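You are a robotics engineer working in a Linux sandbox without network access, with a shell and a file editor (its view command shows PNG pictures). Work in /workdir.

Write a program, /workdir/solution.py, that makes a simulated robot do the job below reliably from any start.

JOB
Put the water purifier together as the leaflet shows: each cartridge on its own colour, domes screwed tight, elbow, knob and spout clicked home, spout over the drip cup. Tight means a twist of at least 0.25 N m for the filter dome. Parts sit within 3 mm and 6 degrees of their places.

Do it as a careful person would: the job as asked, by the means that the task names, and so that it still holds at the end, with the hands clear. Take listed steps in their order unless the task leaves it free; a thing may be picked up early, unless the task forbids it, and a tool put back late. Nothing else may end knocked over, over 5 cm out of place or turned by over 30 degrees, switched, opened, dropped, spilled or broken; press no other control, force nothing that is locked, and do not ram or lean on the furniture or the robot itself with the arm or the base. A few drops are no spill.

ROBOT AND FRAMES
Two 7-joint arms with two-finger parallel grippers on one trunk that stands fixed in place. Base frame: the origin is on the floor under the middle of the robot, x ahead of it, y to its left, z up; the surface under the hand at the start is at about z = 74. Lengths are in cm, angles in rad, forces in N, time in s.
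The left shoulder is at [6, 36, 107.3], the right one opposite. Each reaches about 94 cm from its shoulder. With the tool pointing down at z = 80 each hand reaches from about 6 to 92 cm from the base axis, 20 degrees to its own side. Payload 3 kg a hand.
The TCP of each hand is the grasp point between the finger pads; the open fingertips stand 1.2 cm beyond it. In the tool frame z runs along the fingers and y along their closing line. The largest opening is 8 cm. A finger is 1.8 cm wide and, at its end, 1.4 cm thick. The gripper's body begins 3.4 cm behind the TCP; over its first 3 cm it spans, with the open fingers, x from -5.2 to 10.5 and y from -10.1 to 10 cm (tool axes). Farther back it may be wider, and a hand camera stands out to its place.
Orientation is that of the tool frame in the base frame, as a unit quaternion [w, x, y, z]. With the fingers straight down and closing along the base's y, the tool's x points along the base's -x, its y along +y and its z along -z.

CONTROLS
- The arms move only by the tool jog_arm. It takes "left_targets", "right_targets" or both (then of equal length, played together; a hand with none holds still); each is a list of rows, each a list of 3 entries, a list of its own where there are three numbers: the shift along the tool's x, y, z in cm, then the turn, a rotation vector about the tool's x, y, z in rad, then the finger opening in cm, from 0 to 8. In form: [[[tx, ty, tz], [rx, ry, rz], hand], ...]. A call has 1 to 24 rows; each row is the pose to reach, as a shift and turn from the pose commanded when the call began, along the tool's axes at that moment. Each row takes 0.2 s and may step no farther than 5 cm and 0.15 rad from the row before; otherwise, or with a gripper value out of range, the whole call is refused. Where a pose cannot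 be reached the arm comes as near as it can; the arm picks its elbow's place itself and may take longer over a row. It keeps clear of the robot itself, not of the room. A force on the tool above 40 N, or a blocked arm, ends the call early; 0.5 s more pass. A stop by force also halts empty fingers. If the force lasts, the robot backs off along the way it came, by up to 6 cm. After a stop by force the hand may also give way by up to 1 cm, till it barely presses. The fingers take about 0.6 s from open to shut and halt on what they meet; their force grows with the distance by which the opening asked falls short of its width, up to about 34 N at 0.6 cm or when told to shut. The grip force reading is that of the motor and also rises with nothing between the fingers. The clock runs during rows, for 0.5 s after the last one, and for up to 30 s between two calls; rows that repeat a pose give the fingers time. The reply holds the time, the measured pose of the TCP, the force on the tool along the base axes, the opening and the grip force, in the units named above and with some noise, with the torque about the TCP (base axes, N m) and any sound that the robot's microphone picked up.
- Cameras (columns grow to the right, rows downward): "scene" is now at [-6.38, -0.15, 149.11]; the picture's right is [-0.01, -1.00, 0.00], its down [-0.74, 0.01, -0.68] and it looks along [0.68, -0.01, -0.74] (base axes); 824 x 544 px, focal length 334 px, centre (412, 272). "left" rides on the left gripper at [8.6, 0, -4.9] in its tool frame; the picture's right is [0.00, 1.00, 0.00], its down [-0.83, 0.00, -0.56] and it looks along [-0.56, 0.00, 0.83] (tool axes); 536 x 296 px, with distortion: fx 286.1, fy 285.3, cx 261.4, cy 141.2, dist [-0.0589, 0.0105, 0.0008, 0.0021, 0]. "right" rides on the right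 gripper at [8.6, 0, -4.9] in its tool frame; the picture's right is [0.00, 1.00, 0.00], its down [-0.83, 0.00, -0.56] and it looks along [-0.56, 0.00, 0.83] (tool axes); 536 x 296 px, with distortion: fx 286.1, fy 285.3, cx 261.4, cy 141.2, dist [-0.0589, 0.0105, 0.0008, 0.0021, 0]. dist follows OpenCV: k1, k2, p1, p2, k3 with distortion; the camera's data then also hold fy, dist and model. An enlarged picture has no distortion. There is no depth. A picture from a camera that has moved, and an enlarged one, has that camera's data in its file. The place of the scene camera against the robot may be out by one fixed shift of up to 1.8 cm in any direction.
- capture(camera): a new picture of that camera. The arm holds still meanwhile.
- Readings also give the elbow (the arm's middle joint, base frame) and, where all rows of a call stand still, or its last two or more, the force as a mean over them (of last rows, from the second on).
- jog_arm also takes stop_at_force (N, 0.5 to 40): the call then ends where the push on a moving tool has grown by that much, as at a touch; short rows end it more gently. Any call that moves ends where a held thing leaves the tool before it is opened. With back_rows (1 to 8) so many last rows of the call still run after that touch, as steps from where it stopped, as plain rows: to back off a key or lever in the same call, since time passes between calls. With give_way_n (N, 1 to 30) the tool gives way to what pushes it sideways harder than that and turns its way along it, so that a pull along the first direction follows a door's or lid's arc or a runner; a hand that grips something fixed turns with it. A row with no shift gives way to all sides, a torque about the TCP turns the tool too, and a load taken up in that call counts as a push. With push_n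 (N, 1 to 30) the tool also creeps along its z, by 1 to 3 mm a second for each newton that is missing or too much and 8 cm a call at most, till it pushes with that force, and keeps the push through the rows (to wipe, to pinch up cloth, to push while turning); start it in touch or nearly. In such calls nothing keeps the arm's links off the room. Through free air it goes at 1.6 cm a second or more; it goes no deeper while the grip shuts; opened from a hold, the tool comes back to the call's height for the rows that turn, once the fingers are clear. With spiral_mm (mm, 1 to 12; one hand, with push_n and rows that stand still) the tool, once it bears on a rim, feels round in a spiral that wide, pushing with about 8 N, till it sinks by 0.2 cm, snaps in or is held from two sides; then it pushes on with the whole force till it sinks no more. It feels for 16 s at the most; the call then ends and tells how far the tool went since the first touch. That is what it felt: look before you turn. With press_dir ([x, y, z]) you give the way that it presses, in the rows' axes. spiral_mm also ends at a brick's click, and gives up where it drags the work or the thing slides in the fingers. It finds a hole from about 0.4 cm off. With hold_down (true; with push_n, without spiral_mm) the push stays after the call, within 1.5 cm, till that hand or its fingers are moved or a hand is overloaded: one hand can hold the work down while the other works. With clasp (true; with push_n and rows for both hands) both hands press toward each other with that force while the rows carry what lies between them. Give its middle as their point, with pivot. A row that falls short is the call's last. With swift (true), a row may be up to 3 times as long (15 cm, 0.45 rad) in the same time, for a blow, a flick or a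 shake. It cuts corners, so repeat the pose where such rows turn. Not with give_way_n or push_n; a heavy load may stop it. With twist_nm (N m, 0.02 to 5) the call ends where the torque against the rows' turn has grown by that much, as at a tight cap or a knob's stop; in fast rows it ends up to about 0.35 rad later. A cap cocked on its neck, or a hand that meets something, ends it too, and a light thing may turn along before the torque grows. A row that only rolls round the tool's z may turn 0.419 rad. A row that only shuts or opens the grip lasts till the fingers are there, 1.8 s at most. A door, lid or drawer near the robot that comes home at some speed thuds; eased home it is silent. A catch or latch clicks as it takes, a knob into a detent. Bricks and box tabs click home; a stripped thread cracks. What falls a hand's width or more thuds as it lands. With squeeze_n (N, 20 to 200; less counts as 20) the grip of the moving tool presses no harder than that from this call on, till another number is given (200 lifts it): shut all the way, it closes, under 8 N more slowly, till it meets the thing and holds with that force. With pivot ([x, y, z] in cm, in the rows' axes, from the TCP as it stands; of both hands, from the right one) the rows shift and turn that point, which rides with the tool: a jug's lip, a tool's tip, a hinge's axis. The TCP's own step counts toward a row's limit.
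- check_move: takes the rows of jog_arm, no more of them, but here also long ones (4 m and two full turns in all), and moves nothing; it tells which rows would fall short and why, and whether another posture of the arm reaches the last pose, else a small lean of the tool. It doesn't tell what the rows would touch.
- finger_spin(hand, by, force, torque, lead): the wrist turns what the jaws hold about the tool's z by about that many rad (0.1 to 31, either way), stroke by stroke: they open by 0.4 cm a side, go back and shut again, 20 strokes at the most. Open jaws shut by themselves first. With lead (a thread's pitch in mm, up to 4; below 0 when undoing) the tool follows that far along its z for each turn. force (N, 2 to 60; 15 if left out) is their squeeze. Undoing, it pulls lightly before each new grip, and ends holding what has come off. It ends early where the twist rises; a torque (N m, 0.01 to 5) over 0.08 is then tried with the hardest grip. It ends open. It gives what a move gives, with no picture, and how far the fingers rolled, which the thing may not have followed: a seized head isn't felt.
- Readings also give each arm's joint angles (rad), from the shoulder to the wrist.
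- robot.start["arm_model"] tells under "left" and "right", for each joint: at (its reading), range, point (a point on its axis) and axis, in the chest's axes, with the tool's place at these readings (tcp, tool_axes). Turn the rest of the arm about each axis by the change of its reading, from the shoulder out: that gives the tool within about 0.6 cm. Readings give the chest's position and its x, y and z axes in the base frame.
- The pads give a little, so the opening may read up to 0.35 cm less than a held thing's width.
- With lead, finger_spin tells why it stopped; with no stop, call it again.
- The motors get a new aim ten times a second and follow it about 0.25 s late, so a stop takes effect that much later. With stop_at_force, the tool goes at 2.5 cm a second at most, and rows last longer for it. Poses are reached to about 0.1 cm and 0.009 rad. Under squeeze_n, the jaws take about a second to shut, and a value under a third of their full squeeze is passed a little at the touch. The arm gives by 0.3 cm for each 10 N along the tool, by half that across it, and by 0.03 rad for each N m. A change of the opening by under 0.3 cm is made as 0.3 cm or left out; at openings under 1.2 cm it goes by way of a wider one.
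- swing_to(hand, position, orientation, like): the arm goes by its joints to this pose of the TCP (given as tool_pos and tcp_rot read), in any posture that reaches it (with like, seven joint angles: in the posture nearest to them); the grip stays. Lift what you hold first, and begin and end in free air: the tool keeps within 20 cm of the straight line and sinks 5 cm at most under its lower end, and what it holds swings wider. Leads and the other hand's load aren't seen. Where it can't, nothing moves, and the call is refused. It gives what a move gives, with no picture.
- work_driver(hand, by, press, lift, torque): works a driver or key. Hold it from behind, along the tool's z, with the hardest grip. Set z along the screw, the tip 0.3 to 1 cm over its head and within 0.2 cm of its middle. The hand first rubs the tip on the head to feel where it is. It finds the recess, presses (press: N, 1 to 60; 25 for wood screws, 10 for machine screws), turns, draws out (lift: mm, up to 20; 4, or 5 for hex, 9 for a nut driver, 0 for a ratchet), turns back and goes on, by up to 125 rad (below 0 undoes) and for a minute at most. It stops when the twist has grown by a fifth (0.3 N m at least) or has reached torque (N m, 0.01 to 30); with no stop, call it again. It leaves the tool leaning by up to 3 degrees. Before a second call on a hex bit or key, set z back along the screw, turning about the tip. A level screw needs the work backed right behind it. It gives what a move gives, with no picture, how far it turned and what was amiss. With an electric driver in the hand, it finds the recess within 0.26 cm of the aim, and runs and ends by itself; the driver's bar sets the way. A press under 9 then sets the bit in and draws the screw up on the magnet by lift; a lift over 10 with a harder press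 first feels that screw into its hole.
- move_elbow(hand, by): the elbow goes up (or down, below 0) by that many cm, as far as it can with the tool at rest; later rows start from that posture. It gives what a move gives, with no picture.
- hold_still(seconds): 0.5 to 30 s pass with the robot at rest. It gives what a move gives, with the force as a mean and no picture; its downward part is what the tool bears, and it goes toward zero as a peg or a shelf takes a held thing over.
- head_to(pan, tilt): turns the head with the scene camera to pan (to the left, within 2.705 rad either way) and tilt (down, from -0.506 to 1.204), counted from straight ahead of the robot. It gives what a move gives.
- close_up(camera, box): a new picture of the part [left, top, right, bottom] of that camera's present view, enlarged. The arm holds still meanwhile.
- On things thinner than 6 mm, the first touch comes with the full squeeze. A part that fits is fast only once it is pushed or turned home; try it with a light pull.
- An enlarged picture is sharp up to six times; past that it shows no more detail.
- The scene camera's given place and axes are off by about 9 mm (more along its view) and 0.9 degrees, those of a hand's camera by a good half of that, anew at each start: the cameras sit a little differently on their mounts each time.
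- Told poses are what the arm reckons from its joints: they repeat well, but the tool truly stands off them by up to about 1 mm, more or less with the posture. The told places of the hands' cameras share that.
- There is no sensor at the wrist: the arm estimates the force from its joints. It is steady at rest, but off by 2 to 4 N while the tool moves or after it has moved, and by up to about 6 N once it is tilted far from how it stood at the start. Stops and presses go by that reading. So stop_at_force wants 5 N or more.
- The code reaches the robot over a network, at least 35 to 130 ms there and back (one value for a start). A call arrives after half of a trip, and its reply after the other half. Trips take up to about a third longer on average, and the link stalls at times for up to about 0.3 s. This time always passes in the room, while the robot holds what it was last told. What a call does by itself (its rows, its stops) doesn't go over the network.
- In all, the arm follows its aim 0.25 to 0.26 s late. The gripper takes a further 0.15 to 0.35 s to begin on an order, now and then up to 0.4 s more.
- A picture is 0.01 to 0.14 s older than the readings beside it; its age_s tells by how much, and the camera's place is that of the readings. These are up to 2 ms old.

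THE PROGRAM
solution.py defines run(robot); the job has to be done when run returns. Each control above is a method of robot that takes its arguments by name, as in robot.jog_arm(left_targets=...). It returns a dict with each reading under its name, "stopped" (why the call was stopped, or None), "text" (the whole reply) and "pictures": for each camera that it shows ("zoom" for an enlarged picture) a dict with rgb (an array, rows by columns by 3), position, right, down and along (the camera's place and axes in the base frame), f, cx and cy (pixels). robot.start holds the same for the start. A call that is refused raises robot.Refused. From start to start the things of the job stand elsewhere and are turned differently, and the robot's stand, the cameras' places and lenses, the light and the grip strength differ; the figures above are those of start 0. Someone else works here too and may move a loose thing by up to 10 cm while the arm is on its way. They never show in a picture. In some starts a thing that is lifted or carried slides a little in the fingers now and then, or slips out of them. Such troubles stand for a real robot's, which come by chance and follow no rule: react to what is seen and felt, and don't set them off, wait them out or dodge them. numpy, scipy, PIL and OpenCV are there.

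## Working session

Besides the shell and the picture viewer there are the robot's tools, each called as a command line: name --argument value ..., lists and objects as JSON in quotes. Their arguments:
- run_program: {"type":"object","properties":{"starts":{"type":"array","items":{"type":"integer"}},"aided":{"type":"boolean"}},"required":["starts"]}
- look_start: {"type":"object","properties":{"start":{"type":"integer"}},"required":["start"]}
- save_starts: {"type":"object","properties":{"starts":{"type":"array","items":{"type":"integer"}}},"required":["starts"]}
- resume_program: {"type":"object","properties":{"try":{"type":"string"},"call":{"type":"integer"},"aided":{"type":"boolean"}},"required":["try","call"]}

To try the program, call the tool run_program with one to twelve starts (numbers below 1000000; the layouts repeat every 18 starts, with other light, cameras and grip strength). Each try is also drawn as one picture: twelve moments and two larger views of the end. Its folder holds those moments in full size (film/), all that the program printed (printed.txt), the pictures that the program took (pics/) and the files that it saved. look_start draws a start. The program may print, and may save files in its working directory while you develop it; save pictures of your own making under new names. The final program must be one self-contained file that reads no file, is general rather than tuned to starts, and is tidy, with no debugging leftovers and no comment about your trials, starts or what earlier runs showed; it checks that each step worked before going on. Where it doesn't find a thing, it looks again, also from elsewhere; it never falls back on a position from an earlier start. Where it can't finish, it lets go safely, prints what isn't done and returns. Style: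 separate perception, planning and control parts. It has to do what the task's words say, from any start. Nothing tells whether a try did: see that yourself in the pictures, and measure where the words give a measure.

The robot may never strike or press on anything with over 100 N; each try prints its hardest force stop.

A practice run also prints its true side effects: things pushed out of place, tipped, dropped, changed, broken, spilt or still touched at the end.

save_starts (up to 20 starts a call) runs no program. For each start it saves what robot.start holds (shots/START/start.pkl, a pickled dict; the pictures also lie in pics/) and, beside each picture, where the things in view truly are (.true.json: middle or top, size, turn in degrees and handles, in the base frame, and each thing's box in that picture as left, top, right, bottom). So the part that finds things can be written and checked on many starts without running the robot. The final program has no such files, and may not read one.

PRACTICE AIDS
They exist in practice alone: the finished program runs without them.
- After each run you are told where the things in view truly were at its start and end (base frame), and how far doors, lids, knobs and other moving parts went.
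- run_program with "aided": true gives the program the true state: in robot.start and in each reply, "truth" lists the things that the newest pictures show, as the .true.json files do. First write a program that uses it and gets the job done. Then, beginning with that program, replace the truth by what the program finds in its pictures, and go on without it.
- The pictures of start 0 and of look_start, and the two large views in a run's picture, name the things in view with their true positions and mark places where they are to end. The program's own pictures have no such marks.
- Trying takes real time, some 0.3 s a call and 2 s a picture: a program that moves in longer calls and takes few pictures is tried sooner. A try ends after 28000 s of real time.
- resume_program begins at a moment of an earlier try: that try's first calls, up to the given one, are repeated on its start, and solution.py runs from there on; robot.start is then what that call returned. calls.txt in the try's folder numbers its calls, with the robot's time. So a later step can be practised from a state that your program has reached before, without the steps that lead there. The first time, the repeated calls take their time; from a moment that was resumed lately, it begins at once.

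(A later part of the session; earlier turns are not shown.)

View /workdir/runs/055_start241/film.png

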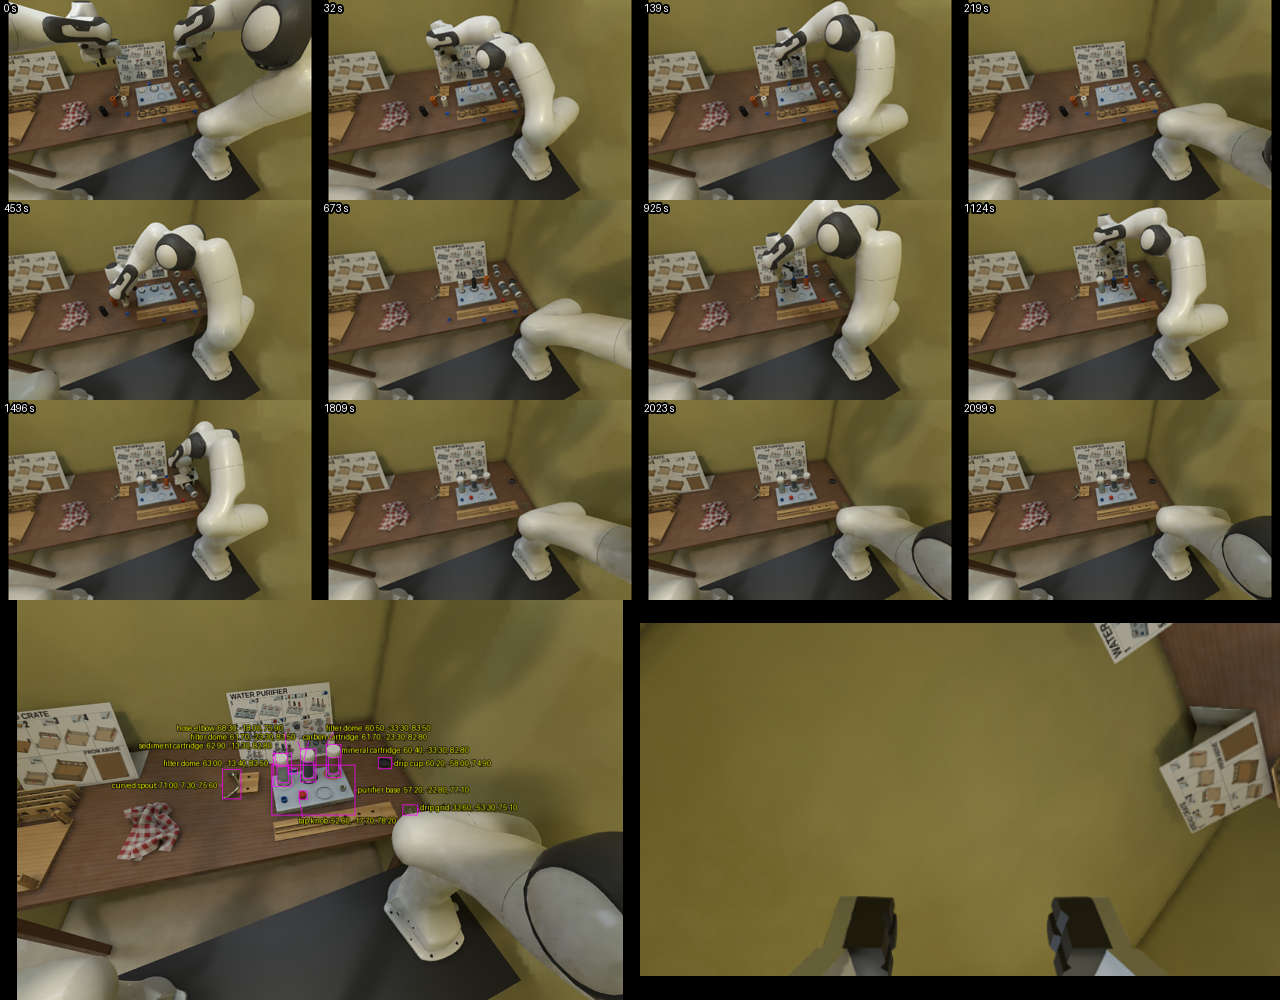

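```bash
cd /workdir && ls && ls src exp && wc -l src/*.py solution.py && cmp solution.py exp/old/final_d.py
```

```text
build.py
exp
pics
runs
shots
solution.py
src
start0
survey.py
exp:
__pycache__
again.sh
all6.sh
b_shape_old.py
cal2.py
cal_stats.py
cupseat.py
cupseat2.py
data.py
dev.py
drift.py
drops.py
ed.py
endfit.py
ends.py
ex.py
fin.py
fix.pkl
g1.py
ih.py
ih2.py
ins.py
kin.py
land.py
land.sh
land0.pkl
land1.pkl
land_base.txt
lg.sh
lt.sh
m1.py
m2.pkl
m2.py
m3.py
m4.py
m5.py
m6.py
m7.py
m8.py
m9.py
main_drag.py
main_elb.py
main_last.py
main_rel.py
main_res.py
main_screw.py
main_settle.py
main_spin.py
main_spin2.py
main_spin3.py
main_survey.py
main_tw.py
main_wall.py
map.py
mc.py
mcall.sh
meas.py
ms.py
old
p1.py
p2.py
pall.sh
ps.py
pv.py
seats.py
sheet.py
st.py
t
t1.py
t2.py
t3.py
t4.py
t5.py
t5s.py
t6.py
tones.pkl
top.py
unused.py
v1.py
v2.py
v3.py
v4.py
v5.py
v6.py
v7.py
v8.py
v9.py
w1.py
w2.py
w3.py
w4.py
w5.py
w6.py
wl.py
world0.pkl
world1.pkl
world10.pkl
world11.pkl
world12.pkl
world13.pkl
world14.pkl
world15.pkl
world16.pkl
world17.pkl
world2.pkl
world3.pkl
world4.pkl
world5.pkl
world6.pkl
world7.pkl
world8.pkl
world9.pkl
wrap.py

src:
a_maths.py
b_shape.py
c_parts.py
d_view.py
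e_fit.py
f_arm.py
g_world.py
h_plan.py
h_tactics.py
i_rig.py
j_sight.py
k_skills.py
l_job.py
z_dev.py
   113 src/a_maths.py
   216 src/b_shape.py
   278 src/c_parts.py
   179 src/d_view.py
   222 src/e_fit.py
   141 src/f_arm.py
   400 src/g_world.py
   520 src/h_plan.py
   143 src/h_tactics.py
   224 src/i_rig.py
   312 src/j_sight.py
   289 src/k_skills.py
   138 src/l_job.py
    72 src/z_dev.py
  3172 solution.py
  6419 total
```

```bash
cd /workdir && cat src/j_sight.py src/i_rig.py
```

```text
# ======================================================================================
# Perception: choosing where to look, and keeping the world up to date
# ======================================================================================

BASE_MARKS = np.array([frame[:3, 3] for frame in (*NECKS, ELBOW_SOCKET, SPOUT_SOCKET, KNOB_STEM, CUP_RIM)])
WORK_AREA = np.array([(x, y, z) for x in (-58, 45) for y in (-36, 32) for z in (0, 8)])      # round the base
ON_THE_TABLE = np.array([1, 1, 0.01, 3e-4, 3e-4, 0.1])       # how the base's pose may be off, for each cm of shift


class Sight:
    """Finds things with all three cameras."""

    def __init__(self, rig, world, planner):
        self.rig, self.world, self.planner = rig, world, planner

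    # ---- Views ----

    def go_and_look(self, points, distance, hands=HANDS, earlier=(), then=None, thing=None, apart=0.6):
        """Takes a hand to where it sees the points well; returns that hand."""
        choices = []
        for hand in sorted(hands, key=lambda hand: hand != self.rig.busy_hand):
            if not choices or choices[0][0] > 2.5:
                marks = points[spread_over(9, len(points))]
                cost, posture = self.planner.viewpoint(hand, marks, distance, earlier, then, thing, apart)
                choices.append((cost + 1.5 * (hand != self.rig.busy_hand), hand, posture))
        _, hand, posture = min(choices, key=lambda choice: choice[0])
        if posture is None:
            raise Setback("no place to look from")
        self.rig.travel(self.planner, hand, posture)
        return hand

    def focus(self, views, thing):
        """Lets everything but the thing hide what lies behind it in the views."""
        held = [solid for hand, load in self.rig.loads.items() if load
                for solid in carried(self.rig.tool(hand) @ load.frame, load.thing.kind.shape.solids)]
        return [view.cover(self.world.obstacles(thing, *self.planner.held_things()), held) for view in views]

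    def close_views(self, thing, visit=None):
        """Views of a part from two sides, taken on the way to a visit if one is planned."""
        hands, then, views = [visit.hand] if visit else HANDS, visit and visit.posture, []
        for _ in range(2):
            try:
                hands = [self.go_and_look(thing.hull, 14 + 1.5 * thing.kind.shape.size, hands, views, then, thing)]
            except Setback:
                if not views:
                    raise
                break
            views += self.focus([self.rig.hand_view(hands[0], thing.hull, 2.5)], thing)
        return views

    # ---- The base and the cameras ----

    def find_fixtures(self):
        """Finds the base, the leaflet and the table in a wide view."""
        world, view = self.world, self.rig.scene_view()
        if view.table_tone is None:
            view.learn_table_tone(flat_grid((40, -35), (85, 35), 1, TABLE_Z).reshape(-1, 3))
        world.things = [thing for thing in world.things if thing.kind is not LEAFLET]
        if not (world.the(BASE) or find_fixture(world, BASE, view)):
            raise Setback("the purifier's base is not in sight")
        find_fixture(world, LEAFLET, view)
        find_table(world, view)
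        return view

    def measure_base(self, hand, doubt, calibrating=False):
        """Measures the base from several sides. While calibrating, that also tells how the hand's camera sits."""
        world, camera = self.world, self.rig.cameras[hand] if calibrating else None
        base, views, close_ups, seen = world.the(BASE), [], [], []
        spread = ON_THE_TABLE * (3.0 if doubt else 0.04)
        for distance in (30, 22, 22, 24, 26, 28):
            self.go_and_look(apply(base.pose, BASE_MARKS), distance, [hand], views, apart=1.0)
            view = self.rig.hand_view(hand)
            if view.table_tone is None:
                view.cover(claimed=world.solids()).learn_table_tone(world.table_points(0.7, 3))
            views += self.focus([view], base)
            match = best_fit(BASE.shape, self.guesses_round(base, max(doubt, 0.5)), [view],
                             (0.3, 0.3, 0.3, 0.008, 0.008, 0.015), 3)
            log_match("calibrate", BASE, match, [view])  # DEV
            marks = apply(match.pose, BASE_MARKS)
            marks = marks[view.shows(marks)]
            if match.score < LIKELY or not len(marks):
                continue
            marks = marks[np.argsort(view.project(marks)[0][:, 0])]
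            for mark in marks[np.unique([0, len(marks) // 2, len(marks) - 1])]:
                close_ups += self.focus([self.rig.hand_view(hand, mark[None], 4.5)], base)
                near = refine(BASE.shape, match.pose, close_ups[-1:], (0.1, 0.1, 0.1, 0.002, 0.002, 0.004),
                              reaches=(0.12, 0.08))
                seen.append(sightings(BASE.shape, near, close_ups[-1], 0.06))
            prior, doubt = pose((*base.pose[:2, 3], TABLE_Z), turn(turn_vector(base.pose[:3, :3])[2] * EZ)), 1.0
            world.move(base, adjust(BASE.shape, base.pose, seen, prior, spread, 1.0, camera))
            if len(close_ups) >= (11 if calibrating else 5):
                world.move(base, refine(BASE.shape, base.pose, close_ups, spread, prior, (0.12, 0.08, 0.06), camera))
                log_match("calibrated", BASE, judged(BASE.shape, base.pose, close_ups), close_ups)  # DEV
                if camera: say("mount", offset_of(camera.mount_error, np.eye(4), np.zeros(3)).round(3), "rms", [round(float(np.median(np.abs(misses(base.pose, s)))), 3) for s in seen])  # DEV
                world.doubt = 0.0
                return
        raise Setback(f"the {hand} camera does not show the base well")

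    def hands_by_nearness(self, thing):
        return sorted(HANDS, key=lambda hand: norm(self.rig.arms[hand].shoulder - thing.centre))

    def guesses_round(self, thing, reach):
        """The thing's pose, shifted and turned on its support by up to about that much."""
        shifts = flat_grid((-reach, -reach), (reach, reach), 0.4).reshape(-1, 3)
        turns = np.outer(np.linspace(-1, 1, 2 * int(reach) + 1) * 0.025 * int(reach), EZ)
        return nudged(thing.pose, np.array([(*shift, *twist) for shift in shifts for twist in turns]), thing.centre)

    def calibrate_scene(self, view):
        """Puts the scene camera right by the base, whose pose is known."""
        base = self.world.the(BASE)
        match = best_fit(BASE.shape, self.guesses_round(base, 6.0), [view], (0.4, 0.4, 0.5, 0.01, 0.01, 0.02), 2)
        seen = sightings(BASE.shape, match.pose, view, 0.1)
        adjust(BASE.shape, base.pose, [seen], base.pose, np.zeros(6), 3, view.camera)
        refine(BASE.shape, base.pose, [view], np.zeros(6), camera=view.camera)
        log_match("scene", BASE, judged(BASE.shape, base.pose, [view]), [view])  # DEV

    def survey(self):
        """The first look round: fixtures, cameras and parts."""
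        world = self.world
        world.things, world.doubt = [], FIRST_DOUBT
        with suppress(Setback):
            self.find_fixtures()
        self.rig.park(self.planner)
        world.things = []
        self.find_fixtures()
        mosaic = self.rig.mosaic(apply(world.the(BASE).pose, WORK_AREA))
        wide = self.rig.scene_view()
        for hand in self.hands_by_nearness(world.the(BASE)):
            self.measure_base(hand, 1.5 * world.doubt, calibrating=True)
        self.calibrate_scene(mosaic)
        world.things = [world.the(BASE)]
        find_fixture(world, LEAFLET, wide)
        find_table(world, wide)
        for kind in (BOARD, BLOCK):
            find_fixture(world, kind, mosaic)
        self.read_paint(mosaic)
        find_parts(world, mosaic)
        fit_wall(world, mosaic)
        self.complete(mosaic)
        world.clutter = clutter_in(world, wide)

    def read_paint(self, view):
        """Reads which colour is painted round each neck."""
        base, tones = self.world.the(BASE), []
        circle = apply(spin(np.linspace(0, 2 * np.pi, 60)), np.array([np.mean(PAINT_RADII), 0, DECK - NECKS[0][2, 3]]))
        for neck in NECKS:
            values, seen = view.cover(base.solids).tones_at(apply(base.pose @ neck, circle))
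            tones.append(np.median(values[seen] if seen.any() else values, 0))
        brightness, warmth, _ = np.transpose(tones)
        orange = int(warmth.argmax())
        black, white = sorted(set(range(3)) - {orange}, key=lambda index: brightness[index])
        self.world.paint = {black: "black", white: "white", orange: "orange"}

    # ---- Parts ----

    def verify(self):
        """Checks the doubtful parts from close by; tells whether all of them were there."""
        count = len(self.world.parts)
        for part in self.world.parts:
            if part.score < SURE and not self.inspect(part):
                self.world.discard(part)
        return len(self.world.parts) == count

    def search(self, view, fallen, amid_clutter=False):
        """Enters and checks the missing parts that the view shows; tells whether the kit is whole then."""
        for _ in range(3):
            find_parts(self.world, view, fallen, amid_clutter)
            if self.verify():
                break
        return not self.world.missing()

    def complete(self, view, fallen=False):
        """Enters the missing parts that the view shows, and looks from above for the rest."""
        world, base = self.world, self.world.the(BASE)
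        spots = world.table_points(3.0, 1.0)
        spots = spots[(np.abs(apply(inverse(base.pose), spots) - WORK_AREA.mean(0)) < np.ptp(WORK_AREA, axis=0)).all(1)
                      & (norm(spots - base.centre) < 62)]
        unseen = np.where(view.cover(world.obstacles()).shows(spots + EZ / 2), 0.1, 1.0)
        unseen *= np.where(np.min([distances(solid, spots + 0.2 * EZ) for solid in world.solids()], 0) > 0, 1, 0.1)
        unseen *= ramp(norm(spots - base.centre), 75, 35)
        near, views = norm(spots[:, None] - spots) < 13, [view]
        for _ in range(14):
            if self.search(views[-1], fallen):
                return
            patch = near[(near @ unseen).argmax()]
            with suppress(Setback):
                views.append(self.rig.hand_view(self.go_and_look(spots[patch], 32), spots[patch], 4))
                unseen[views[-1].cover(world.obstacles()).shows(spots + EZ / 2)] *= 0.05
            unseen[patch] *= 0.2
        for view in reversed(views):
            if self.search(view, fallen, amid_clutter=True):
                return

    def search_seat(self, step):
        """Enters the step's missing part if it stands in its seat, where it cannot be made out from afar."""
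        place = self.world.the(BASE).pose @ step.place
        views = self.close_views(Thing(step.kind, place))
        match = seated_fit(step.kind.shape, place, views)
        log_match("in seat", step.kind, match, views, place)  # DEV
        if borne_out(step.kind, match, views, -0.3):
            self.world.things.append(Thing(step.kind, match.pose))

    def review(self, step):
        """Checks from afar where everything is, and finds again what has moved during the step, if there is one."""
        world = self.world
        self.rig.park(self.planner)
        mosaic = self.rig.mosaic(apply(world.the(BASE).pose, WORK_AREA))
        for kind in (BASE, BOARD, BLOCK):
            fixture = world.the(kind)
            if fixture is None or fixture.score < SURE or self.contradicts(mosaic, fixture):
                find_fixture(world, kind, mosaic)
                if kind is BASE:
                    self.measure_base(self.hands_by_nearness(fixture)[0], 1.0)
                    fixture.score = 1.0
        for part in world.parts:
            if self.contradicts(mosaic, part, 0.25 if part.home else 0.4):
                part.score = 0.0
            if part.home and part.score < SURE:
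                self.check_seat(part)
        world.mirages = []
        if step and not self.search(mosaic, fallen=True) and step.kind in world.missing():
            self.search_seat(step)
        self.complete(mosaic, fallen=True)

    def inspect(self, thing, visit=None):
        """Measures a part's pose in two close views; tells whether it was there."""
        views = self.close_views(thing, visit)
        match = local_fit(self.world, thing, views)
        log_match("inspect", thing.kind, match, views)  # DEV
        if not borne_out(thing.kind, match, views):
            return False
        thing.pose, thing.score = match.pose, 1.0
        self.world.clutter = [box for box in self.world.clutter if distances(box, thing.centre) > 1.0]
        return True

    def refresh(self, thing, visit):
        """Measures a part on the way to a visit, and any other that seems to have moved."""
        thing.score = 0.0
        self.inspect(thing, visit)
        self.watch(self.rig.busy_hand)
        for part in self.world.parts:
            if part.score < SURE and (part is thing or not self.inspect(part)):
                raise Setback(f"the {part.kind.name} is not where it was")

    def watch(self, hand):
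        """Takes a wide look, and comes to doubt the loose parts that it should show and does not."""
        view, held = self.rig.hand_view(hand), self.planner.held_things()
        for part in self.world.parts:
            if not part.home and part not in held and norm(part.centre - view.eye) < 50:
                match = judged(part.kind.shape, part.pose, self.focus([view], part), 0.25)
                if match.share > 0.6 and match.score < .25: say('watch', DEVLOG['n'], part.kind.name, '%.2f' % match.score)  # DEV
                if match.share > 0.6 and match.score < 0.4 * LIKELY:
                    part.score = 0.0

    # ---- Checks ----

    def match_in(self, views, thing, spread=0.15):
        """How a thing's pose fits the views, once it has been put right a little."""
        shape, sway = thing.kind.shape, spread / thing.kind.shape.size
        match = judged(shape, refine(shape, thing.pose, self.focus(views, thing), np.repeat([spread, sway], 3)), views)
        log_match("glance", thing.kind, match, views, thing.pose)  # DEV
        return match

    def contradicts(self, view, thing, tolerance=0.4):
        """Whether the view shows the thing's place, and the thing is not there."""
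        shape, match = thing.kind.shape, self.match_in([view], thing)
        absent = match.score < 0.7 * LIKELY and snugness(shape, match.pose, [view]) < 0.5
        return match.share > 0.3 and (absent or norm(apply(match.pose, shape.centre) - thing.centre) > tolerance)

    def confirm(self, hand, thing):
        """Makes sure that a thing is still where it was measured."""
        if self.contradicts(self.rig.hand_view(hand, thing.hull), thing):
            thing.score = 0.0
            raise Setback(f"the {thing.kind.name} has moved")

    def check_seat(self, part):
        """Measures a fitted part against the base from two sides; if it is off its place, it counts as loose again."""
        base, shape, views = self.world.the(BASE), part.kind.shape, self.close_views(part)
        self.measure_seat(self.rig.busy_hand, base, np.array([*part.centre[:2], TABLE_Z + DECK]))
        match = seated_fit(shape, part.pose, self.focus(views, part))
        offset = misplacement(shape, match.pose, part.pose)
        log_match("check", part.kind, match, views, part.pose)  # DEV
        astray = norm(offset[:3]) > 0.3 or norm(offset[3:]) > np.radians(6)
        if match.share > 0.4 and (astray or snugness(shape, match.pose, views) < 0.4):
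            part.home, part.pose, part.score = None, match.pose, 0.0
        else:
            part.score = 1.0

    def measure_load(self, hand):
        """Measures how the part sits in the fingers; tells whether that is sure, as it may not be after a slide."""
        load, tool = self.rig.loads[hand], self.rig.tool(hand)
        shape = load.thing.kind.shape
        view = self.rig.hand_view(hand, apply(tool @ load.frame, shape.hull))
        view.told = inverse(tool) @ view.told
        match = held_fit(shape, load.frame, view)
        log_match("in hand", load.thing.kind, match, [view], load.frame)  # DEV
        snug, slide = snugness(shape, match.pose, [view]), misplacement(shape, match.pose, inverse(load.grip.frame))
        if snug > 0.4:
            self.rig.loads[hand] = load._replace(frame=match.pose)
        return snug > 0.7 or norm(slide[:3]) < 0.35

    def measure_seat(self, hand, seat, around):
        """Measures a seat round a point, as the hand sees it past its load; a fitted part, by way of the base."""
        view = self.rig.hand_view(hand, around + flat_grid((-3, -3), (3, 3), 3).reshape(-1, 3), 3)
        fixture = self.world.the(BASE) if seat.home else seat
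        frame = slid_fit(fixture.kind.shape, fixture.pose, self.focus([view], fixture))
        log_match("seat", fixture.kind, judged(fixture.kind.shape, frame, [view]), [view], fixture.pose)  # DEV
        self.world.move(fixture, frame)
        if seat.home:
            before = seat.pose  # DEV
            seat.pose = play_fit(seat.kind.shape, frame @ seat.home.place, self.focus([view], seat))
            log_match("seat", seat.kind, judged(seat.kind.shape, seat.pose, [view]), [view], before)  # DEV
# ======================================================================================
# Control: the robot's moves, grips and pictures
# ======================================================================================

CAREFUL, CREEPING = 1.3, 0.1      # lengths of a row in cm
TOUCH = 8.0                       # N at which a guarded move ends
GIVE = 0.05                       # cm by which the arm may give for each N
PICTURE_SIZES = {"scene": np.array([824, 544]), "left": np.array([536, 296]), "right": np.array([536, 296])}


class Rig:
    """The robot, with what it last reported."""

    def __init__(self, robot):
        self.robot, self.readings = robot, robot.start
        chest = pose(self.readings["chest position"], np.transpose(self.readings["chest axes"]))
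        self.arms = {hand: Arm(self.readings["arm_model"][hand], chest, inward)
                     for hand, inward in zip(HANDS, (-EY, EY))}
        self.cameras = {"scene": Camera(1.2, 0.02), "left": Camera(), "right": Camera()}
        self.openings, self.loads = dict.fromkeys(HANDS, 8.0), dict.fromkeys(HANDS)
        self.aims = {hand: self.tool(hand) for hand in HANDS}      # the poses commanded, as far as they are known
        self.busy_hand, self.heard = None, ""

    # ---- Readings ----

    def posture(self, hand):
        return np.array(self.readings[f"{hand}_joint angles"], float)

    def tool(self, hand):
        return pose(self.readings[f"{hand}_tool_pos"],
                    Rotation.from_quat(np.roll(self.readings[f"{hand}_tcp_rot"], -1)).as_matrix())

    def width(self, hand):
        return self.readings[f"{hand}_width"]

    def twist(self, hand):
        """The torque with which a right-hand thread under the tool resists being tightened."""
        return self.readings[f"{hand}_moment"][2]

    def roll_from(self, hand, tool):
        return turn_vector((inverse(tool) @ self.tool(hand))[:3, :3])[2]

    def holds(self, hand, grip):
        """Whether the fingers stand as far apart as they do on the part."""
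        return max(grip.width - 0.75, 0.15) < self.width(hand) < grip.width + 0.5

    # ---- Moves ----

    def call(self, name, **arguments):
        """Calls a control; tells whether it ran to its end."""
        try:
            self.readings = getattr(self.robot, name)(**arguments)
        except self.robot.Refused as refusal:
            raise Setback(f"{name} was refused: {refusal}") from None
        self.heard += self.readings["text"]
        if "leant on" in self.readings["text"]:
            print("Warning: an arm has leant on something.")
        if "hand" in arguments:
            self.aims[arguments["hand"]] = self.tool(arguments["hand"])
        log_call(name, arguments, self.readings)  # DEV
        return not self.readings["stopped"]

    def jog(self, hand, tools, **options):
        """Leads the tool through the poses, a row each; tells whether it got to the last."""
        for start in range(0, len(tools), 22):
            some = tools[start:start + 22]
            rows = [[step[:3, 3].round(5).tolist(), turn_vector(step[:3, :3]).round(5).tolist(),
                     float(self.openings[hand])]
                    for step in inverse(self.aims[hand]) @ some]
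            arrived = self.call("jog_arm", **{f"{hand}_targets": rows}, **options)
            near, pressing = self.miss(hand, some[-1]) < 0.2, "stop_at_force" in options
            self.aims[hand] = blend(some[-1], self.tool(hand), [0.4 * near if arrived and (near or pressing) else 1])[0]
            if not arrived:
                return False
        return True

    def lead(self, hand, way, stride, **options):
        """Leads the tool on straight lines through the poses of a way; tells whether nothing stopped it."""
        tools = paced(np.array([self.aims[hand], *way]), stride, min(0.125, 0.04 + stride / 25))
        return self.jog(hand, tools, **options)

    def miss(self, hand, tool):
        errors = pose_errors(tool, self.tool(hand))
        return max(100 * norm(errors[:3]), 10 * norm(errors[3:]))

    def move(self, hand, way, stride):
        """Leads the tool along a way on which it should meet nothing."""
        if not self.lead(hand, way, stride) or self.miss(hand, way[-1]) > 0.8:
            raise Setback(f"the {hand} hand did not get where it should ({self.readings['stopped']})")
        self.check_load(hand)

    def trim(self, hand, tool):
        """Brings the tool exactly to a pose nearby."""
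        for near in (0.06, 0.1):
            if self.miss(hand, tool) > near:
                self.move(hand, [tool], 0.6)

    def height_over(self, hand, tool):
        return self.tool(hand)[2, 3] - tool[2, 3]

    def feel(self, hand, tool, force=TOUCH, stride=0.2):
        """Lowers the tool to a pose unless it meets so much force; returns how high above that pose it ends."""
        self.lead(hand, [tool], stride, stop_at_force=force)
        return self.height_over(hand, tool)

    def press(self, hand, tool, force):
        """Pushes down toward a pose with that force, and eases off again."""
        self.feel(hand, raised(tool, -force * GIVE), force, CREEPING)
        slack = self.height_over(hand, self.aims[hand])
        if slack > 0.1:
            self.lead(hand, [raised(self.aims[hand], slack)], 0.4)

    def rub(self, hand, tool, force, **options):
        """Leads the tool to a pose while it bears down with that force."""
        self.lead(hand, [tool], 0.4, push_n=force, press_dir=(-self.aims[hand][2, :3]).tolist(), **options)

    def roll(self, hand, angle, lead=0.0, **options):
        """Rolls the tool about its z, going along it by the lead for each radian; tells whether nothing stopped it."""
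        angles = np.linspace(0, angle, int(abs(angle) / (0.2 if lead else 0.38)) + 2)[1:]
        return self.jog(hand, self.aims[hand] @ pose(np.outer(lead * angles, EZ)) @ spin(angles), **options)

    def swing(self, hand, route):
        """Goes along the postures by the joints, in legs short enough to keep to them."""
        longest, last = 4 if self.loads[hand] else 9, 0
        leg = longest
        while last < len(route) - 1:
            ahead = min(last + leg, len(route) - 1)
            tool = self.arms[hand].tool(route[ahead])
            try:
                arrived = self.call("swing_to", hand=hand, position=tool[:3, 3].tolist(), like=route[ahead].tolist(),
                                    orientation=np.roll(Rotation.from_matrix(tool[:3, :3]).as_quat(), 1).tolist())
            except Setback:
                if leg == 1:
                    raise
                leg //= 2
                continue
            if not arrived:
                raise Setback(f"a swing was stopped: {self.readings['stopped']}")
            self.check_load(hand)
            last, leg = ahead, longest

    def travel(self, planner, hand, goal, will_do=None):
        """Takes the hand through the air to a posture, or to another with the same pose of the tool that will do."""
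        if hand != self.busy_hand:
            resting, self.busy_hand = self.busy_hand, hand
            if resting:
                self.fly(planner, resting, PARKED)
        self.fly(planner, hand, goal, will_do)

    def fly(self, planner, hand, goal, will_do=None):
        if np.abs(self.posture(hand) - goal).max() < 0.02:
            return
        tools = planner.glide(hand, planner.route(hand, goal))
        if tools is not None:
            if not self.jog(hand, tools):
                raise Setback(f"the {hand} hand was stopped on its way: {self.readings['stopped']}")
            self.check_load(hand)
            there = self.miss(hand, tools[-1]) < 1.0
            if there and (will_do(self.posture(hand)) if will_do else np.abs(self.posture(hand) - goal).max() < 0.45):
                return
        self.swing(hand, planner.route(hand, goal))

    def park(self, planner):
        for hand in HANDS:
            self.fly(planner, hand, PARKED)
        self.busy_hand = None

    # ---- Fingers ----

    def set_fingers(self, hand, opening, **options):
        self.openings[hand] = opening
        self.jog(hand, np.array([self.aims[hand]] * 2), **options)

    def loosen_grip(self, hand):
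        self.set_fingers(hand, self.loads[hand].grip.width + 1.3)

    def check_load(self, hand):
        load = self.loads[hand]
        if load and not self.openings[hand] and not self.holds(hand, load.grip):
            raise Setback(f"the {load.thing.kind.name} slipped out of the fingers")

    # ---- Pictures ----

    def body_in_view_of(self, camera):
        return [solid for hand in HANDS for solid in (finger_solids(self.tool(hand), self.width(hand)) if hand == camera
                                                      else self.arms[hand].body(self.posture(hand), self.width(hand)))]

    def enlarged(self, camera, middle, size):
        """A picture of a part of the camera's view, kept inside its frame."""
        whole = PICTURE_SIZES[camera]
        size = whole * np.clip(np.max(size / whole), 1 / 6, 1)
        corner = np.clip(middle - size / 2, 0, whole - size)
        box = [int(edge) for edge in (*corner, *(corner + size))]
        return self.robot.close_up(camera=camera, box=box)["pictures"]["zoom"]

    def hand_view(self, hand, points=None, border=1.5):
        """What the hand's camera shows of the points and a border round them, or of everything."""
        middle, size = PICTURE_SIZES[hand] / 2, PICTURE_SIZES[hand]
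        if points is not None:
            lens = self.robot.start["pictures"][hand]
            local = apply(inverse(self.tool(hand) @ CAMERA_MOUNT), points)
            scales = lens["f"] / np.maximum(local[:, 2:], 3.0)
            pixels = np.clip(local[:, :2] * scales + (lens["cx"], lens["cy"]), 0, size)
            low, high = (pixels - border * scales).min(0), (pixels + border * scales).max(0)
            middle, size = (low + high) / 2, high - low
        picture = self.enlarged(hand, middle, size)
        log_picture(picture, hand, self)  # DEV
        return View(picture, self.cameras[hand], self.body_in_view_of(hand))

    def scene_view(self):
        return View(self.robot.capture(camera="scene")["pictures"]["scene"], self.cameras["scene"],
                    self.body_in_view_of("scene"))

    def mosaic(self, points):
        """The scene camera's view of the points, joined from enlarged pictures."""
        whole = self.robot.capture(camera="scene")["pictures"]["scene"]
        pixels = np.clip(View(whole, self.cameras["scene"]).project(points)[0], 0, PICTURE_SIZES["scene"])
        low, high, size = pixels.min(0), pixels.max(0), PICTURE_SIZES["scene"] / 4
        columns, rows = (np.linspace(low[i] + size[i] / 2, high[i] - size[i] / 2,
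                                     max(int(np.ceil((high[i] - low[i] - 10) / (size[i] - 10))), 1)) for i in (0, 1))
        tiles = [self.enlarged("scene", np.array([column, row]), size) for row in rows for column in columns]
        picture = stitched(whole, tiles)
        log_picture(picture, "scene", self)  # DEV
        return View(picture, self.cameras["scene"], self.body_in_view_of("scene"))
```

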